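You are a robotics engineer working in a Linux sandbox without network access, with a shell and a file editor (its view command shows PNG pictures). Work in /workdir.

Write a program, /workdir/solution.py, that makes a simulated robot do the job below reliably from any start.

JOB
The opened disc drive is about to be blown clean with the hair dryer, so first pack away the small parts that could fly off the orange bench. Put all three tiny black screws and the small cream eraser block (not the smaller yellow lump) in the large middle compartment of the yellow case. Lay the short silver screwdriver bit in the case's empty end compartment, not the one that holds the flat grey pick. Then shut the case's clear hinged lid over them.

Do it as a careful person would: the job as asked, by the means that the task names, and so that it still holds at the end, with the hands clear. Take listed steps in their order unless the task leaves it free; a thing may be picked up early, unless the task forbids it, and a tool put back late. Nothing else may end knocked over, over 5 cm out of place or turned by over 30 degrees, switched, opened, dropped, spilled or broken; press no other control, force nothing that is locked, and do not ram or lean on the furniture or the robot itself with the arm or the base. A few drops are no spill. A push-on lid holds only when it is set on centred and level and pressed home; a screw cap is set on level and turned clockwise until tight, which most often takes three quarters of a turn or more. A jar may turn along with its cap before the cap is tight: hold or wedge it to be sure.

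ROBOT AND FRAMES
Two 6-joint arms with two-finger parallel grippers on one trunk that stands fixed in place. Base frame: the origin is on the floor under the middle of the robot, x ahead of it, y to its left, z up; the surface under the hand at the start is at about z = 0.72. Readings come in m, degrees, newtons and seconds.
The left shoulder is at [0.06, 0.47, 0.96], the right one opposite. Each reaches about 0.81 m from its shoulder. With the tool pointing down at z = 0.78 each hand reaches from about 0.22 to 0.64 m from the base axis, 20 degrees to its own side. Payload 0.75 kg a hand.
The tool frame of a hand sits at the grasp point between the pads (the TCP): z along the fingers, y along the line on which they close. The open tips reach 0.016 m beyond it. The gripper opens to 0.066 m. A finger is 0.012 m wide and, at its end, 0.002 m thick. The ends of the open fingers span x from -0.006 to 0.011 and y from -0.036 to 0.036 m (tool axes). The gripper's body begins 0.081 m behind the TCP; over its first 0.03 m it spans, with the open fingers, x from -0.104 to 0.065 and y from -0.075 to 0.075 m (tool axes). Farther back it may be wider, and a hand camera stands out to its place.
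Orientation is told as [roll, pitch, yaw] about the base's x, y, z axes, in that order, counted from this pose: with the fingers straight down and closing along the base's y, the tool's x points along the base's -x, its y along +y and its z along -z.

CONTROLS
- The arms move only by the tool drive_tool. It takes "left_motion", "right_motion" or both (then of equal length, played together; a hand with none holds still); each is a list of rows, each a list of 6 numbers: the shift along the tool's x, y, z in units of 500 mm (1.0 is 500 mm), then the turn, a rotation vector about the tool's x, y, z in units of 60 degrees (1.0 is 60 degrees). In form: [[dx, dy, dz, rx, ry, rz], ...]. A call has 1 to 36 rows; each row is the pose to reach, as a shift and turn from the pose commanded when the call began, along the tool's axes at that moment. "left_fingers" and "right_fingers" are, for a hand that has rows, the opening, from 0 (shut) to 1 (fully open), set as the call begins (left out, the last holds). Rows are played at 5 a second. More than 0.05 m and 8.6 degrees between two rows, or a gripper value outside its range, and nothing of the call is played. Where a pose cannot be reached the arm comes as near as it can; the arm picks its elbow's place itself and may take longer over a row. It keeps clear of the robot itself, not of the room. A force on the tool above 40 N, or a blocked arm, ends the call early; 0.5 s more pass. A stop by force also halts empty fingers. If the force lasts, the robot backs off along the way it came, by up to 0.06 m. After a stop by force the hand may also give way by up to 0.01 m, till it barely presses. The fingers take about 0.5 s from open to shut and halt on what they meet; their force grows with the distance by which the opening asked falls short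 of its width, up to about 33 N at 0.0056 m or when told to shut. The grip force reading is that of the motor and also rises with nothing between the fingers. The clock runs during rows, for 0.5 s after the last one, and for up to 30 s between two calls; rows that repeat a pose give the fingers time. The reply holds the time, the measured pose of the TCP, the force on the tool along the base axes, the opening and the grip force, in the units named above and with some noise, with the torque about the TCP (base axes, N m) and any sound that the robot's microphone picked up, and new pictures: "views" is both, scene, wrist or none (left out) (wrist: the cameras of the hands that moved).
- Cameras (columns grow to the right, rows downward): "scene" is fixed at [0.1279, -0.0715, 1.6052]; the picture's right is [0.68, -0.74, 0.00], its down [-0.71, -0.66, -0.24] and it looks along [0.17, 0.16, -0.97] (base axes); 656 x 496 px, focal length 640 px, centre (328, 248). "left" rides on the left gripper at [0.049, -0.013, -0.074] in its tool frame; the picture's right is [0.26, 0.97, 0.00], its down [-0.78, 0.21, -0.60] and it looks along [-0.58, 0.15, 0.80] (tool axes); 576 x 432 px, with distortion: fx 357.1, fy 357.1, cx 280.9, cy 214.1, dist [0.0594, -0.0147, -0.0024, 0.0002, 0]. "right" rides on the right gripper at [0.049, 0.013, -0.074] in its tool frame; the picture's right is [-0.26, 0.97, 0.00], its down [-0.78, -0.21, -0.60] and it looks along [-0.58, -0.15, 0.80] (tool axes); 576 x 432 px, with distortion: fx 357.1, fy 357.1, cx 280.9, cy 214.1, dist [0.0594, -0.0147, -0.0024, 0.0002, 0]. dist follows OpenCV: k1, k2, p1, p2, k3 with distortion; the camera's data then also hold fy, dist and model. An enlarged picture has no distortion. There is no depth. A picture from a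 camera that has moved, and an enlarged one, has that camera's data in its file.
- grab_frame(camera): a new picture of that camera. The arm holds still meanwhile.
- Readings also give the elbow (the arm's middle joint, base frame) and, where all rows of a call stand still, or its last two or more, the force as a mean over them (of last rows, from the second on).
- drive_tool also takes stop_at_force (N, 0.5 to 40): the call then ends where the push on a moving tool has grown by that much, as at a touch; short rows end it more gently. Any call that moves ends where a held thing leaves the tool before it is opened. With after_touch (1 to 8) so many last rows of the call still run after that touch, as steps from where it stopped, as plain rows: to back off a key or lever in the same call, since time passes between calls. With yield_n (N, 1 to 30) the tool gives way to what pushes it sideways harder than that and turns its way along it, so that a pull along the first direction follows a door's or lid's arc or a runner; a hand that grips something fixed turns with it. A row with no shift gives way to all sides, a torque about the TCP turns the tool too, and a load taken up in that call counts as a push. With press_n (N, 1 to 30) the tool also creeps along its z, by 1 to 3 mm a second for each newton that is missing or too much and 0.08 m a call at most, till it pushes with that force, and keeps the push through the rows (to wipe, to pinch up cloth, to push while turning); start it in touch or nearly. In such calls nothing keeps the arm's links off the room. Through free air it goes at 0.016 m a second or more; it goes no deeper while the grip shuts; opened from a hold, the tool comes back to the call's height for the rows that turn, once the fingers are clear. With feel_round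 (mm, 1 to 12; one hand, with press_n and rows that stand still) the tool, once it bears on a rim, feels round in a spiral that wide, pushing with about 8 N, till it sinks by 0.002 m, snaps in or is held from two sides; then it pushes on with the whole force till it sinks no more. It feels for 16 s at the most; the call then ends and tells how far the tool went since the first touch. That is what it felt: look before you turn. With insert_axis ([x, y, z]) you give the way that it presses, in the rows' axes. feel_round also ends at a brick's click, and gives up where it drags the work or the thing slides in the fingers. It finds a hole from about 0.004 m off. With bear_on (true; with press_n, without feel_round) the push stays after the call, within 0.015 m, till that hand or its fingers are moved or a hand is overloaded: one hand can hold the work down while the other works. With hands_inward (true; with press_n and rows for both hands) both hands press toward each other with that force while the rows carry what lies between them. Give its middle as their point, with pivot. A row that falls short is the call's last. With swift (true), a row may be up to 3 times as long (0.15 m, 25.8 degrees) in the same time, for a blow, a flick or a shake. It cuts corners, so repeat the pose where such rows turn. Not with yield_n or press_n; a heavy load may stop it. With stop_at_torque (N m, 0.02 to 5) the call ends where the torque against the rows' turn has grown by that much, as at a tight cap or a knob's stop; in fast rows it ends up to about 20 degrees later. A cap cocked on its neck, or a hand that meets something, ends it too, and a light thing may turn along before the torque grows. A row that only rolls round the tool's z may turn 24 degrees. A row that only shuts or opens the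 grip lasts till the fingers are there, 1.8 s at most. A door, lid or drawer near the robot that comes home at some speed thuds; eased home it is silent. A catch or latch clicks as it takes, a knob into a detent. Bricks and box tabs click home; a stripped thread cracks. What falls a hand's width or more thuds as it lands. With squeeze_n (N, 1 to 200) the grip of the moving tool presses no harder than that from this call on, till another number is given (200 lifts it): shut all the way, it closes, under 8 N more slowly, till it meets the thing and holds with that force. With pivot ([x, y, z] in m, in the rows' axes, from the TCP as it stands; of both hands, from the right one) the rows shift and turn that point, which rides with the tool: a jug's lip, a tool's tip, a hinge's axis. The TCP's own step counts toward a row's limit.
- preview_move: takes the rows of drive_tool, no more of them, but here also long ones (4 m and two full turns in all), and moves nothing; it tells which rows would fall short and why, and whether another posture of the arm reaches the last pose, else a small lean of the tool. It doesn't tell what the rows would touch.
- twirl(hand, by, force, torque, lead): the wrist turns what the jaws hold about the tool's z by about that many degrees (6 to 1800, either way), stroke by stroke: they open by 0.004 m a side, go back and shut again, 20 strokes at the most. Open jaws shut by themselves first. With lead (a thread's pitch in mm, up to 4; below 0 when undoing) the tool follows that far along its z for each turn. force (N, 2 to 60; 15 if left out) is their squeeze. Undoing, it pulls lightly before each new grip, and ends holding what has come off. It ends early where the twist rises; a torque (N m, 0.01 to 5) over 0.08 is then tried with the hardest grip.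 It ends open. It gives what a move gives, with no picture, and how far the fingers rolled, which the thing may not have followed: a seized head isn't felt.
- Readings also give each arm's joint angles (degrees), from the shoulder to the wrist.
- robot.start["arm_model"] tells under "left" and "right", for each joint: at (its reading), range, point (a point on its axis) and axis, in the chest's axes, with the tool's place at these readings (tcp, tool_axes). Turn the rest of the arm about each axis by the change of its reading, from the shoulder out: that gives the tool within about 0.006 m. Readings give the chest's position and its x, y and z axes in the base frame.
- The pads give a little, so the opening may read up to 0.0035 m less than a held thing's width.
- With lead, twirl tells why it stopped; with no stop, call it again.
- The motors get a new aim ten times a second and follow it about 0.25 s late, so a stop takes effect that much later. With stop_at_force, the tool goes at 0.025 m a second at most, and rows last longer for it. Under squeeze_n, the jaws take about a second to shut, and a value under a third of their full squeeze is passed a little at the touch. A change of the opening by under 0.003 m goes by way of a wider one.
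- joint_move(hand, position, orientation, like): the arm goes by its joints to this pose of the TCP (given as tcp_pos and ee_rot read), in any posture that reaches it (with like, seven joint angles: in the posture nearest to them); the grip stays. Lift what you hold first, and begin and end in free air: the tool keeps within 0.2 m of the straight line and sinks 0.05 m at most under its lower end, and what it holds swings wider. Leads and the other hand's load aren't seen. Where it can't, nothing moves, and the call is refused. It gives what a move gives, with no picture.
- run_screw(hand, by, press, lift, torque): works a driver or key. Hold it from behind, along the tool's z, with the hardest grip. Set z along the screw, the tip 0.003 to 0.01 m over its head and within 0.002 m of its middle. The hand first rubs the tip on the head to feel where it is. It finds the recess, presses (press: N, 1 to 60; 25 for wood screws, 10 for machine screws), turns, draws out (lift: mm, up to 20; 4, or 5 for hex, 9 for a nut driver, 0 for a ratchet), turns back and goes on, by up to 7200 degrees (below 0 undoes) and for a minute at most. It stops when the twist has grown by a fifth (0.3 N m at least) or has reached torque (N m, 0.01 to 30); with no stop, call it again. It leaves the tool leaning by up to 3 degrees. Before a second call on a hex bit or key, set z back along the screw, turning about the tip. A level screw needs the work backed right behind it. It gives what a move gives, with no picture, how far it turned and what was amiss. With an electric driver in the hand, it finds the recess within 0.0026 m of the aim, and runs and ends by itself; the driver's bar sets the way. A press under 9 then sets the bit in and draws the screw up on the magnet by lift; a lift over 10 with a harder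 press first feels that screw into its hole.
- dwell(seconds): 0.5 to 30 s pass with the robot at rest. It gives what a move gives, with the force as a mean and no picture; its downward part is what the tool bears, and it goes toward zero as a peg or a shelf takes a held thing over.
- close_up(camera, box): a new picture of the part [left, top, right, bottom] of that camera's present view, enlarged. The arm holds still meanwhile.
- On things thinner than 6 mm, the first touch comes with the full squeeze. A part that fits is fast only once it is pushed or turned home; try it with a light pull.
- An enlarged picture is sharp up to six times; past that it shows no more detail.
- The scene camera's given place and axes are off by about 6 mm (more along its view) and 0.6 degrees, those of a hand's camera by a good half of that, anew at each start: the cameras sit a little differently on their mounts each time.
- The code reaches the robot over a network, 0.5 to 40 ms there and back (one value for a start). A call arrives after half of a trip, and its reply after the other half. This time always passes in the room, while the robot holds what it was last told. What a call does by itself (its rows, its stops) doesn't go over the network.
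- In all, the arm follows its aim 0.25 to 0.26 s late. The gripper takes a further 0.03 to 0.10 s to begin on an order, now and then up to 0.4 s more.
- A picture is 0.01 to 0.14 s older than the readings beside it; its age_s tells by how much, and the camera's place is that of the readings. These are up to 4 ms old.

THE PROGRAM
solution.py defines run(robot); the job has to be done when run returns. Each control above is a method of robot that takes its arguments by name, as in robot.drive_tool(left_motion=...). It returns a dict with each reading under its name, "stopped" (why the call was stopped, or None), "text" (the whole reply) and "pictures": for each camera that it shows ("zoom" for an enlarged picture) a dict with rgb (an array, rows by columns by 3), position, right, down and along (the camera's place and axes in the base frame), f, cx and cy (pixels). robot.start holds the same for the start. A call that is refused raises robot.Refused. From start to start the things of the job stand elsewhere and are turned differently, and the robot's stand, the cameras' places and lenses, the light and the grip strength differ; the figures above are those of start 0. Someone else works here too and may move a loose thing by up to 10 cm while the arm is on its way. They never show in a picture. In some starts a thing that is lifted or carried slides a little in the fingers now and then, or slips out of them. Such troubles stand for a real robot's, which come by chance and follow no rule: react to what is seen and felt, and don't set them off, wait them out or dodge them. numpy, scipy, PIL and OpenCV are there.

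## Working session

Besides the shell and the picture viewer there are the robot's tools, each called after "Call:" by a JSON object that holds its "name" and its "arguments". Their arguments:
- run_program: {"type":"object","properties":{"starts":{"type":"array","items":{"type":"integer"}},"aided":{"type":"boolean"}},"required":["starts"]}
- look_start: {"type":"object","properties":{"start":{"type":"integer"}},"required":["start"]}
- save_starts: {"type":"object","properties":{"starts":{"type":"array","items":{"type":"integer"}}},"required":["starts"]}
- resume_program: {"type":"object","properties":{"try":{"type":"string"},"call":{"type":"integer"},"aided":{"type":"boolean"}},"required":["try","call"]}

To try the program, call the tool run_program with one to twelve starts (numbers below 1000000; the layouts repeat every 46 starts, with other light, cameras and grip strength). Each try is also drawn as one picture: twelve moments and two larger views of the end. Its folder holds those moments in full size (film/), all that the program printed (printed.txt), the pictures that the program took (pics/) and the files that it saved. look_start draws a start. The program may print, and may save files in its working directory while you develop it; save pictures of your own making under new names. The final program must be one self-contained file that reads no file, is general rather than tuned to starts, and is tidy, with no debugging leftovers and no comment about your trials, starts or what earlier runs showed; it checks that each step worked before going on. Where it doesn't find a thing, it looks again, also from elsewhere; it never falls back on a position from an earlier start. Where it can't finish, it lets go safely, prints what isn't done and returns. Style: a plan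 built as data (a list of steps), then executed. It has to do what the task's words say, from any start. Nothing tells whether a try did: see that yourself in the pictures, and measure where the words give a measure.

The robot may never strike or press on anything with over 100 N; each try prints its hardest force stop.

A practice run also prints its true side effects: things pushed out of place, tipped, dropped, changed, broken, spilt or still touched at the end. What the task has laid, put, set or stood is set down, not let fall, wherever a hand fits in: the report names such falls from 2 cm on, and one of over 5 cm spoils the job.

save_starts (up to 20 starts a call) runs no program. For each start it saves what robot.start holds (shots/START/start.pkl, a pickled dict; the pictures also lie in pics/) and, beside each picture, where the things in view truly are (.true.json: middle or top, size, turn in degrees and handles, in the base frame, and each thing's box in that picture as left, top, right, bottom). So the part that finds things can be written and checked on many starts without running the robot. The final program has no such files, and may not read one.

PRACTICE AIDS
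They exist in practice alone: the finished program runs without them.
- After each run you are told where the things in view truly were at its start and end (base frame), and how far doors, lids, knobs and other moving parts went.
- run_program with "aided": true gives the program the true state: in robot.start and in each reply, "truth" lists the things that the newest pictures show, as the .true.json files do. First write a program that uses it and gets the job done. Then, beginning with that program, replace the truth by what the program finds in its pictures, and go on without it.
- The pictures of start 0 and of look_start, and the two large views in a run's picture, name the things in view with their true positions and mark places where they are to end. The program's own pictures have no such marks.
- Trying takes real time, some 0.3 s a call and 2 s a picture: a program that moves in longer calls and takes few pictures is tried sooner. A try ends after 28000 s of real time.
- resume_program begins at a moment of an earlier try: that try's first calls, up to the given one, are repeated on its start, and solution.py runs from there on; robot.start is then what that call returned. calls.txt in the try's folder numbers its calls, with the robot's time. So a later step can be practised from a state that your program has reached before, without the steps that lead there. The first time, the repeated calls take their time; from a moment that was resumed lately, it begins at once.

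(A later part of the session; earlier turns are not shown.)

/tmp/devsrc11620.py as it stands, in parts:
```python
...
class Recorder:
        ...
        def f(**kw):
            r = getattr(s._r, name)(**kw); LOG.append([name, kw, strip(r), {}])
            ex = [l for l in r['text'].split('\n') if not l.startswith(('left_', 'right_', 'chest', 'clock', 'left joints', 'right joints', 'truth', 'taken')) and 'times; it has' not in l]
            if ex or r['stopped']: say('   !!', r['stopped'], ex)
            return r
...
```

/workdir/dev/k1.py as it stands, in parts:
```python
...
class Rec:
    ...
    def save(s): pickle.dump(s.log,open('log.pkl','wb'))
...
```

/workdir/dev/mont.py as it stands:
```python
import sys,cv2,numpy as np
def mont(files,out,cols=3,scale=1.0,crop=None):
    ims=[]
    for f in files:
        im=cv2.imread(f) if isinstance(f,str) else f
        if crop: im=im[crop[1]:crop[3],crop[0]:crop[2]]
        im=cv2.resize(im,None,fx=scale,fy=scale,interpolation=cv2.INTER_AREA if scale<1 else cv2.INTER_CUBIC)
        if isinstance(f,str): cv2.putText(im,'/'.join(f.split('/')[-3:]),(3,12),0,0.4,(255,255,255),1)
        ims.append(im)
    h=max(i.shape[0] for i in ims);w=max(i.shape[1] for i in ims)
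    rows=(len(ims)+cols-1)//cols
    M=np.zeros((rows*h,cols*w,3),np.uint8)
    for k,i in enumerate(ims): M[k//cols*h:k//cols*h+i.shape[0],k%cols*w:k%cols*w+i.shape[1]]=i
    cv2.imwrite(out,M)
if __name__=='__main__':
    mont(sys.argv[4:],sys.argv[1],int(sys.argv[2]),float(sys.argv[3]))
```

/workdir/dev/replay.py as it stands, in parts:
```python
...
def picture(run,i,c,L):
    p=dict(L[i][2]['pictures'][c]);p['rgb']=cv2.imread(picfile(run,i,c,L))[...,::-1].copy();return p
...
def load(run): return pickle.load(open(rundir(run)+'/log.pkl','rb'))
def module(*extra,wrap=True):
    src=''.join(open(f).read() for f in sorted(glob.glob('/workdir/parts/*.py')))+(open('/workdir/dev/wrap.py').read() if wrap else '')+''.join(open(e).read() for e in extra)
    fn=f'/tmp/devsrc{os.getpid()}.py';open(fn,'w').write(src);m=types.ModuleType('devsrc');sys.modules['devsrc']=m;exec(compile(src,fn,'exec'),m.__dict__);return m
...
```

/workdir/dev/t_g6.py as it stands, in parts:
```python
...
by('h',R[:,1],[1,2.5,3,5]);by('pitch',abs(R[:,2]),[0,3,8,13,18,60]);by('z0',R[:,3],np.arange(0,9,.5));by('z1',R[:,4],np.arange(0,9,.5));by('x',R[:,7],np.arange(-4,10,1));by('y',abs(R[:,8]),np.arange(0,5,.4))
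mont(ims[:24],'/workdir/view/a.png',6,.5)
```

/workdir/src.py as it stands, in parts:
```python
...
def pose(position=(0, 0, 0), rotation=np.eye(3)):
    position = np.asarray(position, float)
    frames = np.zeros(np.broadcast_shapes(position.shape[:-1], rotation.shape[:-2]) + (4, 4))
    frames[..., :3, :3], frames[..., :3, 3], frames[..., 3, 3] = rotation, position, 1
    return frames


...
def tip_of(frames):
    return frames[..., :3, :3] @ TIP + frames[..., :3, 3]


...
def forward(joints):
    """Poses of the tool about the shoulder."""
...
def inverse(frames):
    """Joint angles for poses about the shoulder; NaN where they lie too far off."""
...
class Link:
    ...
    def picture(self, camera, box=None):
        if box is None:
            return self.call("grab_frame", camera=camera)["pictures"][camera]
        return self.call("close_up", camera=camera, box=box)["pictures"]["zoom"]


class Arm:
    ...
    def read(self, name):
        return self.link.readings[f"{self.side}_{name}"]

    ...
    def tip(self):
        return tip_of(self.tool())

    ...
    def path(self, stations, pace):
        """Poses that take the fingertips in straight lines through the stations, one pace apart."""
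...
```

Call:
{"name": "run_program", "arguments": {"starts": [121,122,111,103,93,97], "aided": true}}

```text
start 121: the program ran to its end; ended at 2551 s after 1805 calls; force stops 0; side effects: none; picture: runs/043_start121/film.png
truly, at the start (base frame, m): screw case middle well top [0.493, -0.033, 0.723], turned -45.0 degrees; laptop screw middle [0.622, -0.26, 0.723], turned -102.0 degrees; eraser middle [0.394, 0.141, 0.723], turned -13.0 degrees; driver bit middle [0.36, 0.019, 0.723], turned -56.0 degrees; screw case near well top [0.463, -0.062, 0.723], turned -45.0 degrees; clear case lid middle [0.535, -0.068, 0.774], turned to 110.0 degrees (shut 0.0, open 180.0); screw case middle [0.495, -0.028, 0.729], turned -45.0 degrees; prying pick middle [0.515, 0.013, 0.724], turned -45.0 degrees; red meter plug middle [0.343, 0.366, 0.758], turned -57.0 degrees; hair dryer cord middle [0.704, -0.077, 0.726]; test lead middle [0.305, 0.341, 0.73]; network plug middle [0.28, 0.36, 0.724], turned -92.0 degrees; zero knob middle [0.386, 0.398, 0.755], turned to -0.0 degrees (shut -90.0, open 90.0); near memory clip middle [0.64, 0.162, 0.748], turned to 0.0 degrees (shut 0.0, open 4.0); range dial middle [0.343, 0.417, 0.756], turned to -0.0 degrees (shut 0.0, open 330.0); laser sled middle [0.6, 0.298, 0.76], slid to 0.0 (shut 0.0, open 0.016)
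truly, at the end (base frame, m): screw case middle well top [0.493, -0.033, 0.723], turned -45.0 degrees; laptop screw middle [0.307, -0.028, 0.723], turned 151.0 degrees; eraser middle [0.394, 0.141, 0.723], turned -13.0 degrees; driver bit middle [0.36, 0.019, 0.723], turned -56.0 degrees; screw case near well top [0.463, -0.062, 0.723], turned -45.0 degrees; clear case lid middle [0.535, -0.068, 0.774], turned to 110.0 degrees (shut 0.0, open 180.0); screw case middle [0.495, -0.028, 0.729], turned -45.0 degrees; prying pick middle [0.515, 0.013, 0.724], turned -45.0 degrees; red meter plug middle [0.343, 0.366, 0.758], turned -57.0 degrees; range dial middle [0.343, 0.417, 0.756], turned to -0.0 degrees (shut 0.0, open 330.0); test lead middle [0.349, 0.439, 0.748]; zero knob middle [0.386, 0.398, 0.755], turned to -0.0 degrees (shut -90.0, open 90.0); network plug middle [0.28, 0.36, 0.724], turned -92.0 degrees; test lead middle [0.305, 0.341, 0.73]; white network cable middle [0.223, 0.481, 0.736]; white usb lead middle [0.227, 0.481, 0.734]
truly, parts that move: clear case lid turns from 0 (shut) to 180 (open) degrees: 110 at the start, 110 to 110 on the way, 110 at the end; zero knob turns from -90 (shut) to 90 (open) degrees: -0 at the start, -0 to -0 on the way, -0 at the end; near memory clip turns from 0 (shut) to 4 (open) degrees: 0 at the start, 0 to 0 on the way, 0 at the end; range dial turns from 0 (shut) to 330 (open) degrees: -0 at the start, -0 to -0 on the way, -0 at the end; laser sled slides from 0 (shut) to 16 (open) mm: 0 at the start, 0 to 0 on the way, 0 at the end; black laptop lid turns from 0 (shut) to 125 (open) degrees: -0 at the start, -0 to -0 on the way, -0 at the end; far memory clip turns from 0 (shut) to 4 (open) degrees: 0 at the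 start, 0 to 0 on the way, 0 at the end; drive spindle turns from 0 (shut) to 360 (open) degrees: -0 at the start, -0 to -0 on the way, -0 at the end

start 122: the program ran to its end; ended at 2684 s after 1811 calls; force stops 0; side effects: none; picture: runs/043_start122/film.png
truly, at the start (base frame, m): laptop screw middle [0.407, 0.122, 0.723], turned -176.0 degrees; screw case middle well top [0.475, -0.072, 0.723], turned -90.0 degrees; eraser middle [0.425, 0.05, 0.723], turned -171.0 degrees; driver bit middle [0.373, -0.062, 0.723], turned 24.0 degrees; screw case near well top [0.433, -0.072, 0.723], turned -90.0 degrees; clear case lid middle [0.48, -0.126, 0.774], turned to 110.0 degrees (shut 0.0, open 180.0); screw case middle [0.48, -0.07, 0.729], turned -90.0 degrees; prying pick middle [0.524, -0.055, 0.724], turned -90.0 degrees; hair dryer cord middle [0.593, -0.253, 0.726]; test lead middle [0.607, 0.325, 0.73]; red meter plug middle [0.651, 0.316, 0.758], turned -102.0 degrees; network plug middle [0.603, 0.356, 0.724], turned -137.0 degrees; mains tester middle [0.723, -0.211, 0.727], turned 5.0 degrees; flat screwdriver middle [0.765, -0.221, 0.729], turned 12.0 degrees; near memory clip middle [0.717, -0.038, 0.748], turned to 0.0 degrees (shut 0.0, open 4.0); zero knob middle [0.704, 0.308, 0.755], turned to -0.0 degrees (shut -90.0, open 90.0)
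truly, at the end (base frame, m): laptop screw middle [0.411, 0.128, 0.723], turned 165.0 degrees; screw case middle well top [0.475, -0.072, 0.723], turned -90.0 degrees; laptop screw middle [0.351, -0.243, 0.723], turned 108.0 degrees; eraser middle [0.425, 0.05, 0.723], turned -171.0 degrees; driver bit middle [0.373, -0.062, 0.723], turned 24.0 degrees; screw case near well top [0.433, -0.072, 0.723], turned -90.0 degrees; clear case lid middle [0.48, -0.126, 0.774], turned to 110.0 degrees (shut 0.0, open 180.0); screw case middle [0.48, -0.07, 0.729], turned -90.0 degrees; hair dryer cord middle [0.593, -0.253, 0.726]; prying pick middle [0.524, -0.055, 0.724], turned -90.0 degrees; mains tester middle [0.723, -0.211, 0.727], turned 5.0 degrees; flat screwdriver middle [0.765, -0.221, 0.729], turned 12.0 degrees; rosin lump middle [0.692, -0.443, 0.744], turned -90.0 degrees; near memory clip middle [0.717, -0.038, 0.748], turned to 0.0 degrees (shut 0.0, open 4.0); network plug middle [0.603, 0.356, 0.724], turned -137.0 degrees; test lead middle [0.607, 0.325, 0.73]
truly, parts that move: clear case lid turns from 0 (shut) to 180 (open) degrees: 110 at the start, 110 to 110 on the way, 110 at the end; near memory clip turns from 0 (shut) to 4 (open) degrees: 0 at the start, 0 to 0 on the way, 0 at the end; zero knob turns from -90 (shut) to 90 (open) degrees: -0 at the start, -0 to -0 on the way, -0 at the end; floor fan vanes turns from 0 (shut) to 180 (open) degrees: 0 at the start, 0 to 0 on the way, 0 at the end; black laptop lid turns from 0 (shut) to 125 (open) degrees: -0 at the start, -0 to -0 on the way, -0 at the end; far memory clip turns from 0 (shut) to 4 (open) degrees: 0 at the start, 0 to 0 on the way, 0 at the end; laser sled slides from 0 (shut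) to 16 (open) mm: 0 at the start, 0 to 0 on the way, 0 at the end; range dial turns from 0 (shut) to 330 (open) degrees: -0 at the start, -0 to -0 on the way, -0 at the end

start 111: the program ran to its end; ended at 2512 s after 1803 calls; force stops 1, the hardest at 40 N; side effects: none; picture: runs/043_start111/film.png
truly, at the start (base frame, m): laptop screw middle [0.448, 0.1, 0.723], turned -5.0 degrees; screw case middle well top [0.492, -0.033, 0.723], turned -45.0 degrees; eraser middle [0.409, 0.031, 0.723], turned -126.0 degrees; driver bit middle [0.273, -0.045, 0.723], turned 160.0 degrees; screw case near well top [0.463, -0.062, 0.723], turned -45.0 degrees; clear case lid middle [0.535, -0.068, 0.774], turned to 110.0 degrees (shut 0.0, open 180.0); prying pick middle [0.515, 0.013, 0.724], turned -45.0 degrees; red meter plug middle [0.343, 0.366, 0.758], turned -57.0 degrees; screw case middle [0.495, -0.028, 0.729], turned -45.0 degrees; test lead middle [0.306, 0.341, 0.73]; zero knob middle [0.386, 0.398, 0.755], turned to -0.0 degrees (shut -90.0, open 90.0); near memory clip middle [0.64, 0.162, 0.748], turned to 0.0 degrees (shut 0.0, open 4.0); laser sled middle [0.601, 0.297, 0.76], slid to 0.0 (shut 0.0, open 0.016); network plug middle [0.28, 0.36, 0.724], turned -92.0 degrees; range dial middle [0.343, 0.417, 0.756], turned to -0.0 degrees (shut 0.0, open 330.0); memory module middle [0.659, 0.192, 0.746], turned -40.0 degrees
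truly, at the end (base frame, m): laptop screw middle [0.452, 0.081, 0.723], turned 15.0 degrees; screw case middle well top [0.492, -0.033, 0.723], turned -45.0 degrees; eraser middle [0.409, 0.031, 0.723], turned -126.0 degrees; driver bit middle [0.273, -0.045, 0.723], turned 160.0 degrees; screw case near well top [0.463, -0.062, 0.723], turned -45.0 degrees; clear case lid middle [0.535, -0.068, 0.774], turned to 110.0 degrees (shut 0.0, open 180.0); screw case middle [0.495, -0.028, 0.729], turned -45.0 degrees; near memory clip middle [0.64, 0.162, 0.748], turned to 0.0 degrees (shut 0.0, open 4.0); black laptop lid middle [0.646, 0.195, 0.723], turned to -0.0 degrees (shut 0.0, open 125.0); opened laptop middle [0.647, 0.196, 0.74], turned -40.0 degrees; memory module middle [0.659, 0.192, 0.746], turned -40.0 degrees; laser sled middle [0.601, 0.297, 0.76], slid to 0.0 (shut 0.0, open 0.016); far memory clip middle [0.685, 0.216, 0.748], turned to 0.0 degrees (shut 0.0, open 4.0); disc drive middle [0.639, 0.287, 0.758], turned -56.0 degrees; drive spindle middle [0.638, 0.289, 0.76], turned to -0.0 degrees (shut 0.0, open 360.0); disc tray middle [0.628, 0.303, 0.756], slid to 0.0 (shut 0.0, open 0.095)
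truly, parts that move: clear case lid turns from 0 (shut) to 180 (open) degrees: 110 at the start, 110 to 110 on the way, 110 at the end; zero knob turns from -90 (shut) to 90 (open) degrees: -0 at the start, -0 to -0 on the way, -0 at the end; near memory clip turns from 0 (shut) to 4 (open) degrees: 0 at the start, 0 to 0 on the way, 0 at the end; laser sled slides from 0 (shut) to 16 (open) mm: 0 at the start, 0 to 0 on the way, 0 at the end; range dial turns from 0 (shut) to 330 (open) degrees: -0 at the start, -0 to -0 on the way, -0 at the end; black laptop lid turns from 0 (shut) to 125 (open) degrees: -0 at the start, -0 to -0 on the way, -0 at the end; far memory clip turns from 0 (shut) to 4 (open) degrees: 0 at the start, 0 to 0 on the way, 0 at the end; drive spindle turns from 0 (shut) to 360 (open) degrees: -0 at the start, -0 to -0 on the way, -0 at the end

start 103: the program ran to its end; ended at 1785 s after 1277 calls; force stops 0; side effects: none; picture: runs/043_start103/film.png
truly, at the start (base frame, m): screw case middle well top [0.475, -0.072, 0.723], turned -90.0 degrees; eraser middle [0.43, 0.124, 0.723], turned 30.0 degrees; driver bit middle [0.45, 0.079, 0.723], turned 126.0 degrees; screw case near well top [0.433, -0.072, 0.723], turned -90.0 degrees; clear case lid middle [0.48, -0.126, 0.774], turned to 110.0 degrees (shut 0.0, open 180.0); screw case middle [0.48, -0.07, 0.729], turned -90.0 degrees; prying pick middle [0.524, -0.055, 0.724], turned -90.0 degrees; hair dryer cord middle [0.593, -0.253, 0.726]; test lead middle [0.607, 0.325, 0.73]; mains tester middle [0.722, -0.211, 0.727], turned 5.0 degrees; flat screwdriver middle [0.765, -0.221, 0.729], turned 11.0 degrees; red meter plug middle [0.651, 0.316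, 0.758], turned -102.0 degrees; network plug middle [0.603, 0.356, 0.724], turned -137.0 degrees
truly, at the end (base frame, m): screw case middle well top [0.475, -0.072, 0.723], turned -90.0 degrees; eraser middle [0.43, 0.124, 0.723], turned 30.0 degrees; driver bit middle [0.45, 0.079, 0.723], turned 126.0 degrees; screw case near well top [0.433, -0.072, 0.723], turned -90.0 degrees; clear case lid middle [0.48, -0.126, 0.774], turned to 110.0 degrees (shut 0.0, open 180.0); floor fan vanes middle [0.283, -0.664, 0.99], turned to 0.0 degrees (shut 0.0, open 180.0); network plug middle [0.603, 0.356, 0.724], turned -137.0 degrees; test lead middle [0.607, 0.325, 0.73]; hair dryer cord middle [0.593, -0.253, 0.726]; red meter plug middle [0.651, 0.316, 0.758], turned -102.0 degrees
truly, parts that move: clear case lid turns from 0 (shut) to 180 (open) degrees: 110 at the start, 110 to 110 on the way, 110 at the end; near memory clip turns from 0 (shut) to 4 (open) degrees: 0 at the start, 0 to 0 on the way, 0 at the end; black laptop lid turns from 0 (shut) to 125 (open) degrees: -0 at the start, -0 to -0 on the way, -0 at the end; far memory clip turns from 0 (shut) to 4 (open) degrees: 0 at the start, 0 to 0 on the way, 0 at the end; laser sled slides from 0 (shut) to 16 (open) mm: 0 at the start, 0 to 0 on the way, 0 at the end; drive spindle turns from 0 (shut) to 360 (open) degrees: -0 at the start, -0 to -0 on the way, -0 at the end; silver laptop lid turns from 0 (shut) to 130 (open) degrees: -0 at the start, -0 to -0 on the way, -0 at the end; tweezer arm turns from 0 (shut) to 3 (open) degrees: -0 at the start, -0 to -0 on the way, -0 at the end

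start 93: the program ran to its end; ended at 1263 s after 844 calls; force stops 1, the hardest at 40 N; side effects: none; picture: runs/043_start93/film.png
truly, at the start (base frame, m): screw case middle well top [0.475, -0.072, 0.723], turned -90.0 degrees; laptop screw middle [0.474, -0.009, 0.723], turned 174.0 degrees; eraser middle [0.549, 0.126, 0.723], turned -89.0 degrees; driver bit middle [0.369, -0.043, 0.723], turned -61.0 degrees; screw case near well top [0.433, -0.072, 0.723], turned -90.0 degrees; clear case lid middle [0.48, -0.126, 0.774], turned to 110.0 degrees (shut 0.0, open 180.0); hair dryer cord middle [0.593, -0.253, 0.726]; rosin lump middle [0.692, -0.443, 0.744], turned -90.0 degrees; flat screwdriver middle [0.765, -0.221, 0.729], turned 11.0 degrees; mains tester middle [0.722, -0.211, 0.727], turned 5.0 degrees; screw case middle [0.48, -0.07, 0.729], turned -90.0 degrees; solder coil middle [0.721, -0.467, 0.746], turned -90.0 degrees; silver laptop lid middle [0.727, -0.461, 0.738], turned to -0.0 degrees (shut 0.0, open 130.0); tweezer arm middle [0.736, -0.464, 0.745], turned to -0.0 degrees (shut 0.0, open 3.0); prying pick middle [0.524, -0.055, 0.724], turned -90.0 degrees; tweezers middle [0.743, -0.463, 0.741], turned 12.0 degrees
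truly, at the end (base frame, m): screw case middle well top [0.475, -0.072, 0.723], turned -90.0 degrees; laptop screw middle [0.523, 0.019, 0.722], turned -51.0 degrees; eraser middle [0.549, 0.126, 0.723], turned -89.0 degrees; driver bit middle [0.369, -0.043, 0.723], turned -61.0 degrees; screw case near well top [0.433, -0.072, 0.723], turned -90.0 degrees; clear case lid middle [0.48, -0.126, 0.774], turned to 110.0 degrees (shut 0.0, open 180.0); floor fan vanes middle [0.283, -0.664, 0.99], turned to 0.0 degrees (shut 0.0, open 180.0); network plug middle [0.603, 0.356, 0.724], turned -137.0 degrees; test lead middle [0.607, 0.325, 0.73]; hair dryer cord middle [0.593, -0.253, 0.726]; red meter plug middle [0.651, 0.316, 0.758], turned -102.0 degrees; phone plug middle [0.62, 0.517, 0.726], turned 98.0 degrees; black meter plug middle [0.668, 0.396, 0.758], turned -102.0 degrees; white network cable middle [0.648, 0.482, 0.736]
truly, parts that move: clear case lid turns from 0 (shut) to 180 (open) degrees: 110 at the start, 110 to 110 on the way, 110 at the end; silver laptop lid turns from 0 (shut) to 130 (open) degrees: -0 at the start, -0 to -0 on the way, -0 at the end; tweezer arm turns from 0 (shut) to 3 (open) degrees: -0 at the start, -0 to -0 on the way, -0 at the end; floor fan vanes turns from 0 (shut) to 180 (open) degrees: 0 at the start, 0 to 0 on the way, 0 at the end; black laptop lid turns from 0 (shut) to 125 (open) degrees: -0 at the start, -0 to -0 on the way, -0 at the end; laser sled slides from 0 (shut) to 16 (open) mm: 0 at the start, 0 to 0 on the way, 0 at the end; drive spindle turns from 0 (shut) to 360 (open) degrees: -0 at the start, -0 to -0 on the way, -0 at the end; disc tray slides from 0 (shut) to 95 (open) mm: 0 at the start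, 0 to 0 on the way, 0 at the end

start 97: the program ran to its end; ended at 2680 s after 1810 calls; force stops 1, the hardest at 40 N; side effects: none; picture: runs/043_start97/film.png
truly, at the start (base frame, m): laptop screw middle [0.453, 0.063, 0.723], turned 111.0 degrees; screw case middle well top [0.493, -0.033, 0.723], turned -45.0 degrees; laptop screw middle [0.399, 0.065, 0.723], turned 38.0 degrees; laptop screw middle [0.555, -0.095, 0.723], turned -12.0 degrees; eraser middle [0.447, 0.091, 0.723], turned -135.0 degrees; driver bit middle [0.339, -0.121, 0.723], turned -91.0 degrees; screw case near well top [0.463, -0.062, 0.723], turned -45.0 degrees; clear case lid middle [0.535, -0.068, 0.774], turned to 110.0 degrees (shut 0.0, open 180.0); screw case middle [0.495, -0.028, 0.729], turned -45.0 degrees; prying pick middle [0.515, 0.013, 0.724], turned -45.0 degrees; red meter plug middle [0.343, 0.366, 0.758], turned -57.0 degrees; test lead middle [0.305, 0.341, 0.73]; near memory clip middle [0.64, 0.162, 0.748], turned to 0.0 degrees (shut 0.0, open 4.0); laser sled middle [0.6, 0.298, 0.76], slid to 0.0 (shut 0.0, open 0.016); zero knob middle [0.386, 0.398, 0.755], turned to -0.0 degrees (shut -90.0, open 90.0); memory module middle [0.659, 0.192, 0.746], turned -40.0 degrees
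truly, at the end (base frame, m): laptop screw middle [0.48, 0.06, 0.723], turned 138.0 degrees; screw case middle well top [0.493, -0.033, 0.723], turned -45.0 degrees; laptop screw middle [0.416, 0.062, 0.723], turned -48.0 degrees; eraser middle [0.447, 0.091, 0.723], turned -135.0 degrees; driver bit middle [0.339, -0.121, 0.723], turned -91.0 degrees; screw case near well top [0.463, -0.062, 0.723], turned -45.0 degrees; clear case lid middle [0.535, -0.068, 0.774], turned to 110.0 degrees (shut 0.0, open 180.0); prying pick middle [0.515, 0.013, 0.724], turned -45.0 degrees; screw case middle [0.495, -0.028, 0.729], turned -45.0 degrees; near memory clip middle [0.64, 0.162, 0.748], turned to 0.0 degrees (shut 0.0, open 4.0); black laptop lid middle [0.646, 0.195, 0.723], turned to -0.0 degrees (shut 0.0, open 125.0); opened laptop middle [0.647, 0.196, 0.74], turned -40.0 degrees; memory module middle [0.659, 0.192, 0.746], turned -40.0 degrees; laser sled middle [0.6, 0.298, 0.76], slid to 0.0 (shut 0.0, open 0.016); test lead middle [0.305, 0.341, 0.73]; far memory clip middle [0.684, 0.216, 0.748], turned to 0.0 degrees (shut 0.0, open 4.0)
truly, parts that move: clear case lid turns from 0 (shut) to 180 (open) degrees: 110 at the start, 110 to 110 on the way, 110 at the end; near memory clip turns from 0 (shut) to 4 (open) degrees: 0 at the start, 0 to 0 on the way, 0 at the end; laser sled slides from 0 (shut) to 16 (open) mm: 0 at the start, 0 to 0 on the way, 0 at the end; zero knob turns from -90 (shut) to 90 (open) degrees: -0 at the start, -0 to -0 on the way, -0 at the end; range dial turns from 0 (shut) to 330 (open) degrees: -0 at the start, -0 to -0 on the way, -0 at the end; black laptop lid turns from 0 (shut) to 125 (open) degrees: -0 at the start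, -0 to -0 on the way, -0 at the end; drive spindle turns from 0 (shut) to 360 (open) degrees: -0 at the start, -0 to -0 on the way, -0 at the end; far memory clip turns from 0 (shut) to 4 (open) degrees: 0 at the start, 0 to 0 on the way, 0 at the end
```

```bash
cd /workdir; cat > dev/t_g10.py <<'E'
import sys,glob,re,numpy as np
R=[]
def scr(l): return [np.array([int(a),int(b)]) for a,b,d in re.findall(r' s\((-?\d+),(-?\d+)\|([\d.]+)\)',l) if float(d)<.6]
for run in sorted(glob.glob('/workdir/runs/'+sys.argv[1])):
    lines=open(run+'/dev.txt').read().split('\n')
    for k,l in enumerate(lines):
        if ' TRY ' in l:
            d=eval(l.split(' TRY ')[1]);d['run']=run;R.append(d)
            d['jam']=any(f>7 for g,f in (d['seq'][:-1] if not d['why']=='nonip' else d['seq']))
            if not d['ok']:
                nxt=next((x for x in lines[k:] if ' survey ' in x),'');d['moved']=min([round(np.hypot(*(s-d['xy']))) for s in scr(nxt)],default='lost')
                if __name__=='__main__': print(run.split('t')[-1],d['k'],'m',d['mode'],d['pitch'],d['roll'],d['z'],d['off'][:2],d['off1'][1],d['like'],d['seq'][:3],d['why'],'moved',d['moved'])
if __name__=='__main__':
  for mode in sorted({d['mode'] for d in R}):
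    Q=[d for d in R if d['mode']==mode];bad=np.array([not d['ok'] for d in Q]);jam=np.array([d['jam'] for d in Q])
    print('mode',mode,len(Q),'fail',bad.sum(),'jam',jam.sum())
    def by(name,f,edges):
        x=np.array([f(d) for d in Q]);print(' ',name,*[f'{a:.1f}:{bad[k].sum()},{jam[k].sum()}/{k.sum()}' for a,b in zip(edges,edges[1:]) if (k:=(x>=a)&(x<b)).any()])
    by('pitch',lambda d:d['pitch'],[-60,-17,-12,-7,-2,3,8,13,18,60]);by('z0',lambda d:d['z'][0],np.arange(0,9,.5));by('z1',lambda d:d['z'][1],np.arange(0,9,.5));by('x',lambda d:d['off'][0],np.arange(-4,12,1));by('y',lambda d:abs(d['off'][1]),np.arange(0,6,.4));by('y1',lambda d:abs(d['off1'][1]),np.arange(0,6,.4))
E
python dev/t_g10.py '043*'
```

```text
103 483 m 0 0 0 [3.0, 4.0, 2.8] [3.2, -0.0] 0.9 0.83 [(2.1, 0), (1.8, 5), (0.0, 25)] left moved 24
103 1097 m 1 -10 0 [3.6, 5.0, -0.0] [3.9, -0.1] -0.7 0.75 [(5.7, 0), (1.8, 1), (2.1, 0)] nonip moved 13
103 1158 m 0 -5 0 [3.2, 3.1, 3.1] [3.5, 0.6] 0.4 0.75 [(1.0, 0)] nonip moved 1
111 108 m 1 -25 0 [4.2, 4.5, 0.2] [3.6, -0.2] 0.6 0.88 [(4.7, 0), (1.8, 2), (0.0, 18)] left moved 7
111 177 m 1 0 0 [1.9, 2.7, -0.1] [3.0, 0.0] 1.2 0.79 [(4.5, 0), (0.0, 18), (0.0, 18)]  moved 20
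111 1585 m 1 0 0 [3.0, 3.5, 0.0] [5.5, -0.7] -0.7 0.8 [(4.7, 0), (0.7, 23), (0.0, 18)] left moved 17
121 568 m 1 -10 0 [3.0, 3.9, 0.4] [3.0, -0.1] 0.5 0.78 [(6.1, 0), (1.9, 0), (1.9, 0)] nonip moved 16
121 1694 m 0 5 0 [2.1, 2.1, 1.5] [2.5, 0.3] 0.0 0.76 [(1.9, 3), (0.0, 20)] left moved 87
122 509 m 1 30 0 [3.6, 6.6, 3.2] [-1.3, -1.1] -0.2 0.87 [(5.7, 0), (0.6, 0)] nonip moved 0
122 1345 m 1 35 0 [3.3, 6.3, 1.2] [-0.1, 0.1] 1.1 0.9 [(6.4, 0), (2.2, 0), (0.4, 0)] nonip moved 26
122 1537 m 1 -5 0 [3.4, 4.1, 1.4] [4.3, -0.3] -0.6 0.93 [(5.0, 0), (1.8, 0), (1.5, 0)] nonip moved 16
93 138 m 1 20 0 [3.2, 8.5, 0.2] [0.4, 0.1] -2.1 0.93 [(5.8, 0), (2.0, 2), (0.0, 26)] left moved 1
93 351 m 1 -15 -5 [2.2, 8.0, -0.3] [3.5, 0.2] 4.6 0.76 [(5.8, 0), (2.0, 0), (2.0, 0)] nonip moved 60
93 459 m 0 35 0 [4.2, 6.1, -1.2] [-0.2, -1.0] -1.3 0.91 [(0.3, 0)] nonip moved 9
93 823 m 1 40 0 [4.4, 5.0, 0.1] [-1.2, 0.9] 1.2 0.96 [(6.1, 0), (0.7, 0)] nonip moved 190
97 422 m 1 -10 0 [3.0, 2.4, 1.3] [4.2, -1.3] 1.5 0.91 [(5.4, 0), (1.9, 4)] left moved 1
mode 0 227 fail 4 jam 4
  pitch -60.0:0,0/3 -17.0:0,0/2 -12.0:0,0/18 -7.0:1,1/39 -2.0:1,2/97 3.0:1,0/21 8.0:0,0/12 13.0:0,1/8 18.0:1,0/27
  z0 0.0:0,2/2 1.5:0,0/17 2.0:1,1/60 2.5:0,1/67 3.0:2,0/59 3.5:0,0/15 4.0:1,0/5 4.5:0,0/2
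  z1 0.0:0,1/1 0.5:0,1/1 1.5:0,1/15 2.0:1,0/27 2.5:0,0/51 3.0:1,1/63 3.5:0,0/31 4.0:1,0/18 4.5:0,0/13 5.0:0,0/4 5.5:0,0/2 6.0:1,0/1
  x -2.0:0,0/3 -1.0:1,0/9 0.0:0,0/12 1.0:0,0/18 2.0:1,3/86 3.0:2,1/75 4.0:0,0/21 5.0:0,0/3
  y 0.0:2,3/122 0.4:1,1/74 0.8:1,0/31
  y1 0.0:1,1/83 0.4:1,2/71 0.8:1,1/53 1.2:1,0/15 1.6:0,0/3 2.0:0,0/1 2.4:0,0/1
mode 1 230 fail 12 jam 11
  pitch -60.0:1,0/3 -17.0:1,0/4 -12.0:3,0/17 -7.0:1,3/55 -2.0:2,6/76 3.0:0,0/31 8.0:0,0/13 13.0:0,0/3 18.0:4,2/28
  z0 0.0:0,0/1 0.5:0,0/1 1.0:0,0/1 1.5:1,2/7 2.0:1,3/60 2.5:0,2/65 3.0:6,2/58 3.5:2,2/24 4.0:2,0/8 4.5:0,0/2 5.0:0,0/1 5.5:0,0/2
  z1 1.0:0,1/7 1.5:0,1/9 2.0:1,2/19 2.5:1,2/46 3.0:0,2/48 3.5:2,3/44 4.0:1,0/23 4.5:1,0/14 5.0:2,0/6 5.5:0,0/5 6.0:1,0/4 6.5:1,0/2 7.0:0,0/1 8.0:1,0/1
  x -3.0:0,0/2 -2.0:2,0/3 -1.0:1,0/8 0.0:1,2/9 1.0:0,0/25 2.0:0,4/70 3.0:5,2/80 4.0:2,2/28 5.0:1,1/5
  y 0.0:8,8/111 0.4:1,3/79 0.8:2,0/37 1.2:1,0/3
  y1 0.0:1,6/70 0.4:5,2/77 0.8:3,2/54 1.2:1,1/13 1.6:0,0/6 2.0:1,0/7 2.4:0,0/2 4.4:1,0/1
```

```bash
cd /workdir; cat > dev/t_drift.py <<'E'
import sys;sys.path.insert(0,'/workdir/dev')
from replay import *
from t_g10 import R
m=module();np.set_printoptions(precision=2,suppress=True,linewidth=200)
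Ls={};D=[]
for d in R:
    L=Ls.setdefault(d['run'],None) or Ls.__setitem__(d['run'],load(d['run'])) or Ls[d['run']]
    s=d['side'];st=L[0][2];sh=np.array(st['arm_model'][s]['point'][1])+st['chest position']
    def q(i):
        r=L[i][2];return m.inverse(m.pose(np.array(r[s+'_tcp_pos'])-sh,m.Rotation.from_euler('xyz',r[s+'_ee_rot'],degrees=True).as_matrix()@m.DOWN))
    k=d['k'];x=L[k-1][3];tip=lambda i:m.tip_of(m.forward(q(i)))/m.MM
    e=k+1
    while L[e+1][1].get(s+'_fingers') is not None or L[e+1][0]!='drive_tool': e+=1
    n=0
    while L[k-1-n][3].get('by')=='move/straddle': n+=1
    D.append(np.r_[(q(k+1)-q(k-1))[:3]/m.DEG,(tip(k+1)-tip(k-1))[2],(tip(e-1)-tip(k+1))[2],x['lead'][:3]/m.DEG,x['ways'][:3],np.hypot(*(m.forward(q(k-1))[:2,3]-.2*m.forward(q(k-1))[:2,2])),n,d['ok'],d['mode'],d['jam'],e-k])
D=np.array(D);np.save('/tmp/D.npy',D)
names='dq1 dq2 dq3 dz dzlater lead1 lead2 lead3 w1 w2 w3 reach n'.split()
for j,n in enumerate(names): print(n,np.percentile(D[:,j],[1,5,25,50,75,95,99]))
print('largest');print(D[np.argsort(-np.abs(D[:,3]))[:14]])
for a in (0,1,2):
    e=np.arange(-2,2.1,.2);print('joint',a+1,*[f'{u:.1f}:{D[k,a].mean():.2f}±{D[k,a].std():.2f}({k.sum()})' for u,v in zip(e,e[1:]) if (k:=(D[:,5+a]>=u)&(D[:,5+a]<v)).any()])
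E
python dev/t_drift.py '043*'
```

```text
dq1 [-0.09 -0.06 -0.02 -0.    0.01  0.05  0.09]
dq2 [-0.11 -0.09 -0.04 -0.02  0.    0.04  0.09]
dq3 [-0.27 -0.15 -0.03  0.02  0.08  0.2   0.34]
dz [-1.2  -0.7  -0.01  0.1   0.3   0.62  1.35]
dzlater [-0.67 -0.2   0.1   0.29  0.6   1.4   2.62]
lead1 [-0.3  -0.2  -0.06 -0.    0.06  0.15  0.19]
lead2 [-0.96 -0.81 -0.55 -0.4  -0.26 -0.07  0.13]
lead3 [-0.73 -0.5  -0.2   0.    0.16  0.38  0.54]
w1 [-1. -1. -1. -1.  1.  1.  1.]
w2 [-1. -1. -1. -1. -1.  1.  1.]
w3 [-1. -1.  1.  1.  1.  1.  1.]
reach [0.36 0.37 0.49 0.52 0.55 0.56 0.57]
n [1. 1. 2. 2. 4. 6. 7.]
largest
[[-0.09 -0.08 -0.22  2.11  3.81 -0.   -0.55 -0.21  1.   -1.    1.    0.56  6.    0.    1.    0.   19.  ]
 [ 0.   -0.14 -0.12  1.9   0.    0.04 -1.04  0.19  1.   -1.   -1.    0.55  4.    0.    0.    0.    2.  ]
 [-0.05  0.01  0.33 -1.8   1.2  -0.13 -0.46  0.1   1.   -1.    1.    0.54  4.    0.    1.    0.    3.  ]
 [ 0.02  0.02  0.37 -1.8  -0.5   0.01 -0.4   0.02 -1.   -1.    1.    0.56  1.    1.    1.    0.    4.  ]
 [-0.01 -0.03 -0.26  1.72  1.24  0.17 -0.62 -0.05  1.   -1.   -1.    0.56  3.    0.    1.    0.    3.  ]
 [-0.04  0.1  -0.58  1.69  2.19  0.07 -0.68 -0.17  1.    1.    1.    0.54  5.    1.    1.    0.    6.  ]
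 [ 0.02  0.    0.3  -1.6   0.2   0.   -0.72  0.19  1.   -1.    1.    0.56  4.    1.    1.    0.    4.  ]
 [ 0.01 -0.11 -0.02  1.54  0.84  0.04 -0.65 -0.14 -1.   -1.    1.    0.55  5.    1.    0.    0.    5.  ]
 [-0.1  -0.    0.28 -1.3  -0.5  -0.04 -0.29  0.1  -1.   -1.   -1.    0.55  2.    1.    1.    0.    6.  ]
 [-0.02 -0.18  0.65 -1.2   0.8  -0.09 -0.34  0.12  1.   -1.    1.    0.56  5.    1.    1.    0.    4.  ]
 [ 0.04  0.05 -0.38  1.2   1.21  0.09 -0.22 -0.17 -1.    1.   -1.    0.55  4.    1.    1.    0.    4.  ]
 [ 0.01  0.06  0.14 -1.2  -0.   -0.06 -0.48  0.26  1.    1.   -1.    0.56  3.    1.    1.    0.    4.  ]
 [-0.04  0.08  0.12 -1.2   0.5   0.03 -0.1  -0.21  1.   -1.   -1.    0.54  2.    1.    1.    0.    4.  ]
 [ 0.05  0.16 -0.14 -1.11  0.2   0.06 -0.9   0.33  1.    1.   -1.    0.56  3.    1.    0.    0.    5.  ]]
joint 1 -0.4:-0.01±0.02(24) -0.2:-0.01±0.04(210) -0.0:0.00±0.03(220) 0.2:0.03±0.02(3)
joint 2 -1.2:-0.04±0.07(4) -1.0:-0.02±0.06(22) -0.8:-0.03±0.04(58) -0.6:-0.02±0.03(148) -0.4:-0.02±0.04(152) -0.2:-0.01±0.03(61) -0.0:0.01±0.04(9) 0.2:0.02±0.03(3)
joint 3 -1.0:-0.02±0.14(4) -0.8:-0.04±0.08(9) -0.6:-0.00±0.09(29) -0.4:0.00±0.09(73) -0.2:0.00±0.12(110) -0.0:0.04±0.12(144) 0.2:0.06±0.11(66) 0.4:0.07±0.16(20) 0.6:0.14±0.12(2)
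```

```bash
cd /workdir; cat > dev/t_jam.py <<'E'
import sys;sys.path.insert(0,'/workdir/dev')
from replay import *
from t_g10 import R
from mont import mont
ims=[];Ls={}
for d in R:
    if d['jam']:
        print(d['run'].split('t')[-1],d['k'],'m',d['mode'],d['pitch'],d['z'],d['off'][:2],d['off1'][1],d['seq'])
        if d['run'] not in Ls: Ls[d['run']]=load(d['run'])
        L=Ls[d['run']]
        ks=[i for i in range(d['k'],d['k']+6) if L[i][0]=='close_up']
        if len(ks)==2:
          for i in ks:
            im=picture(d['run'],i,'zoom',L)['rgb'][66:366,138:438,::-1].copy();im=(255*(im/255.)**.55).astype(np.uint8);cv2.putText(im,f"{d['run'].split('t')[-1]} {i}",(4,22),0,.8,(255,255,255),2);ims.append(im)
mont(ims[:24],'/workdir/view/a.png',8,.6)
E
python dev/t_jam.py '043*'
```

```text
103 332 m 0 15 [2.4, 3.3, -0.5] [2.4, 0.2] -0.7 [(0.8, 33), (0.8, 33)]
103 352 m 1 -5 [3.1, 3.1, -0.5] [4.2, 0.0] 0.2 [(5.7, 0), (0.8, 33), (0.8, 33)]
103 445 m 0 0 [0.3, 0.7, -0.4] [2.5, 0.0] -0.7 [(3.4, 13), (3.4, 13)]
111 177 m 1 0 [1.9, 2.7, -0.1] [3.0, 0.0] 1.2 [(4.5, 0), (0.0, 18), (0.0, 18)]
111 211 m 1 0 [3.7, 3.8, -0.1] [2.5, -0.0] 1.5 [(5.9, 0), (1.6, 22), (1.3, 14)]
111 487 m 1 0 [1.9, 2.0, -0.3] [2.8, -0.6] -1.1 [(4.7, 0), (1.1, 23), (1.3, 14)]
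111 758 m 1 -5 [2.4, 1.0, 0.4] [4.6, -0.1] -0.1 [(4.7, 0), (1.6, 23), (1.6, 14)]
111 1565 m 1 -5 [3.5, 3.9, -0.2] [2.8, 0.4] 0.7 [(6.5, 0), (1.3, 23), (1.3, 14)]
111 1585 m 1 0 [3.0, 3.5, 0.0] [5.5, -0.7] -0.7 [(4.7, 0), (0.7, 23), (0.0, 18)]
122 193 m 1 0 [2.1, 2.5, 0.4] [2.6, 0.2] 0.1 [(5.7, 0), (0.8, 33), (0.8, 33)]
122 263 m 1 30 [2.7, 2.2, 1.1] [0.4, -0.3] 0.3 [(6.0, 0), (1.4, 32), (0.8, 33)]
122 286 m 1 30 [2.3, 1.8, 1.0] [0.6, 0.2] -0.1 [(5.7, 0), (1.1, 33), (0.8, 33)]
122 599 m 0 0 [0.2, 0.3, 1.1] [2.0, 0.3] 0.3 [(3.4, 8), (3.2, 12)]
122 1004 m 1 0 [2.9, 3.2, 1.3] [3.4, 0.1] 0.3 [(6.4, 0), (1.1, 33), (1.3, 14)]
97 264 m 0 -5 [2.8, 1.9, 1.3] [3.3, 0.6] 0.8 [(1.1, 33), (0.8, 33)]
```

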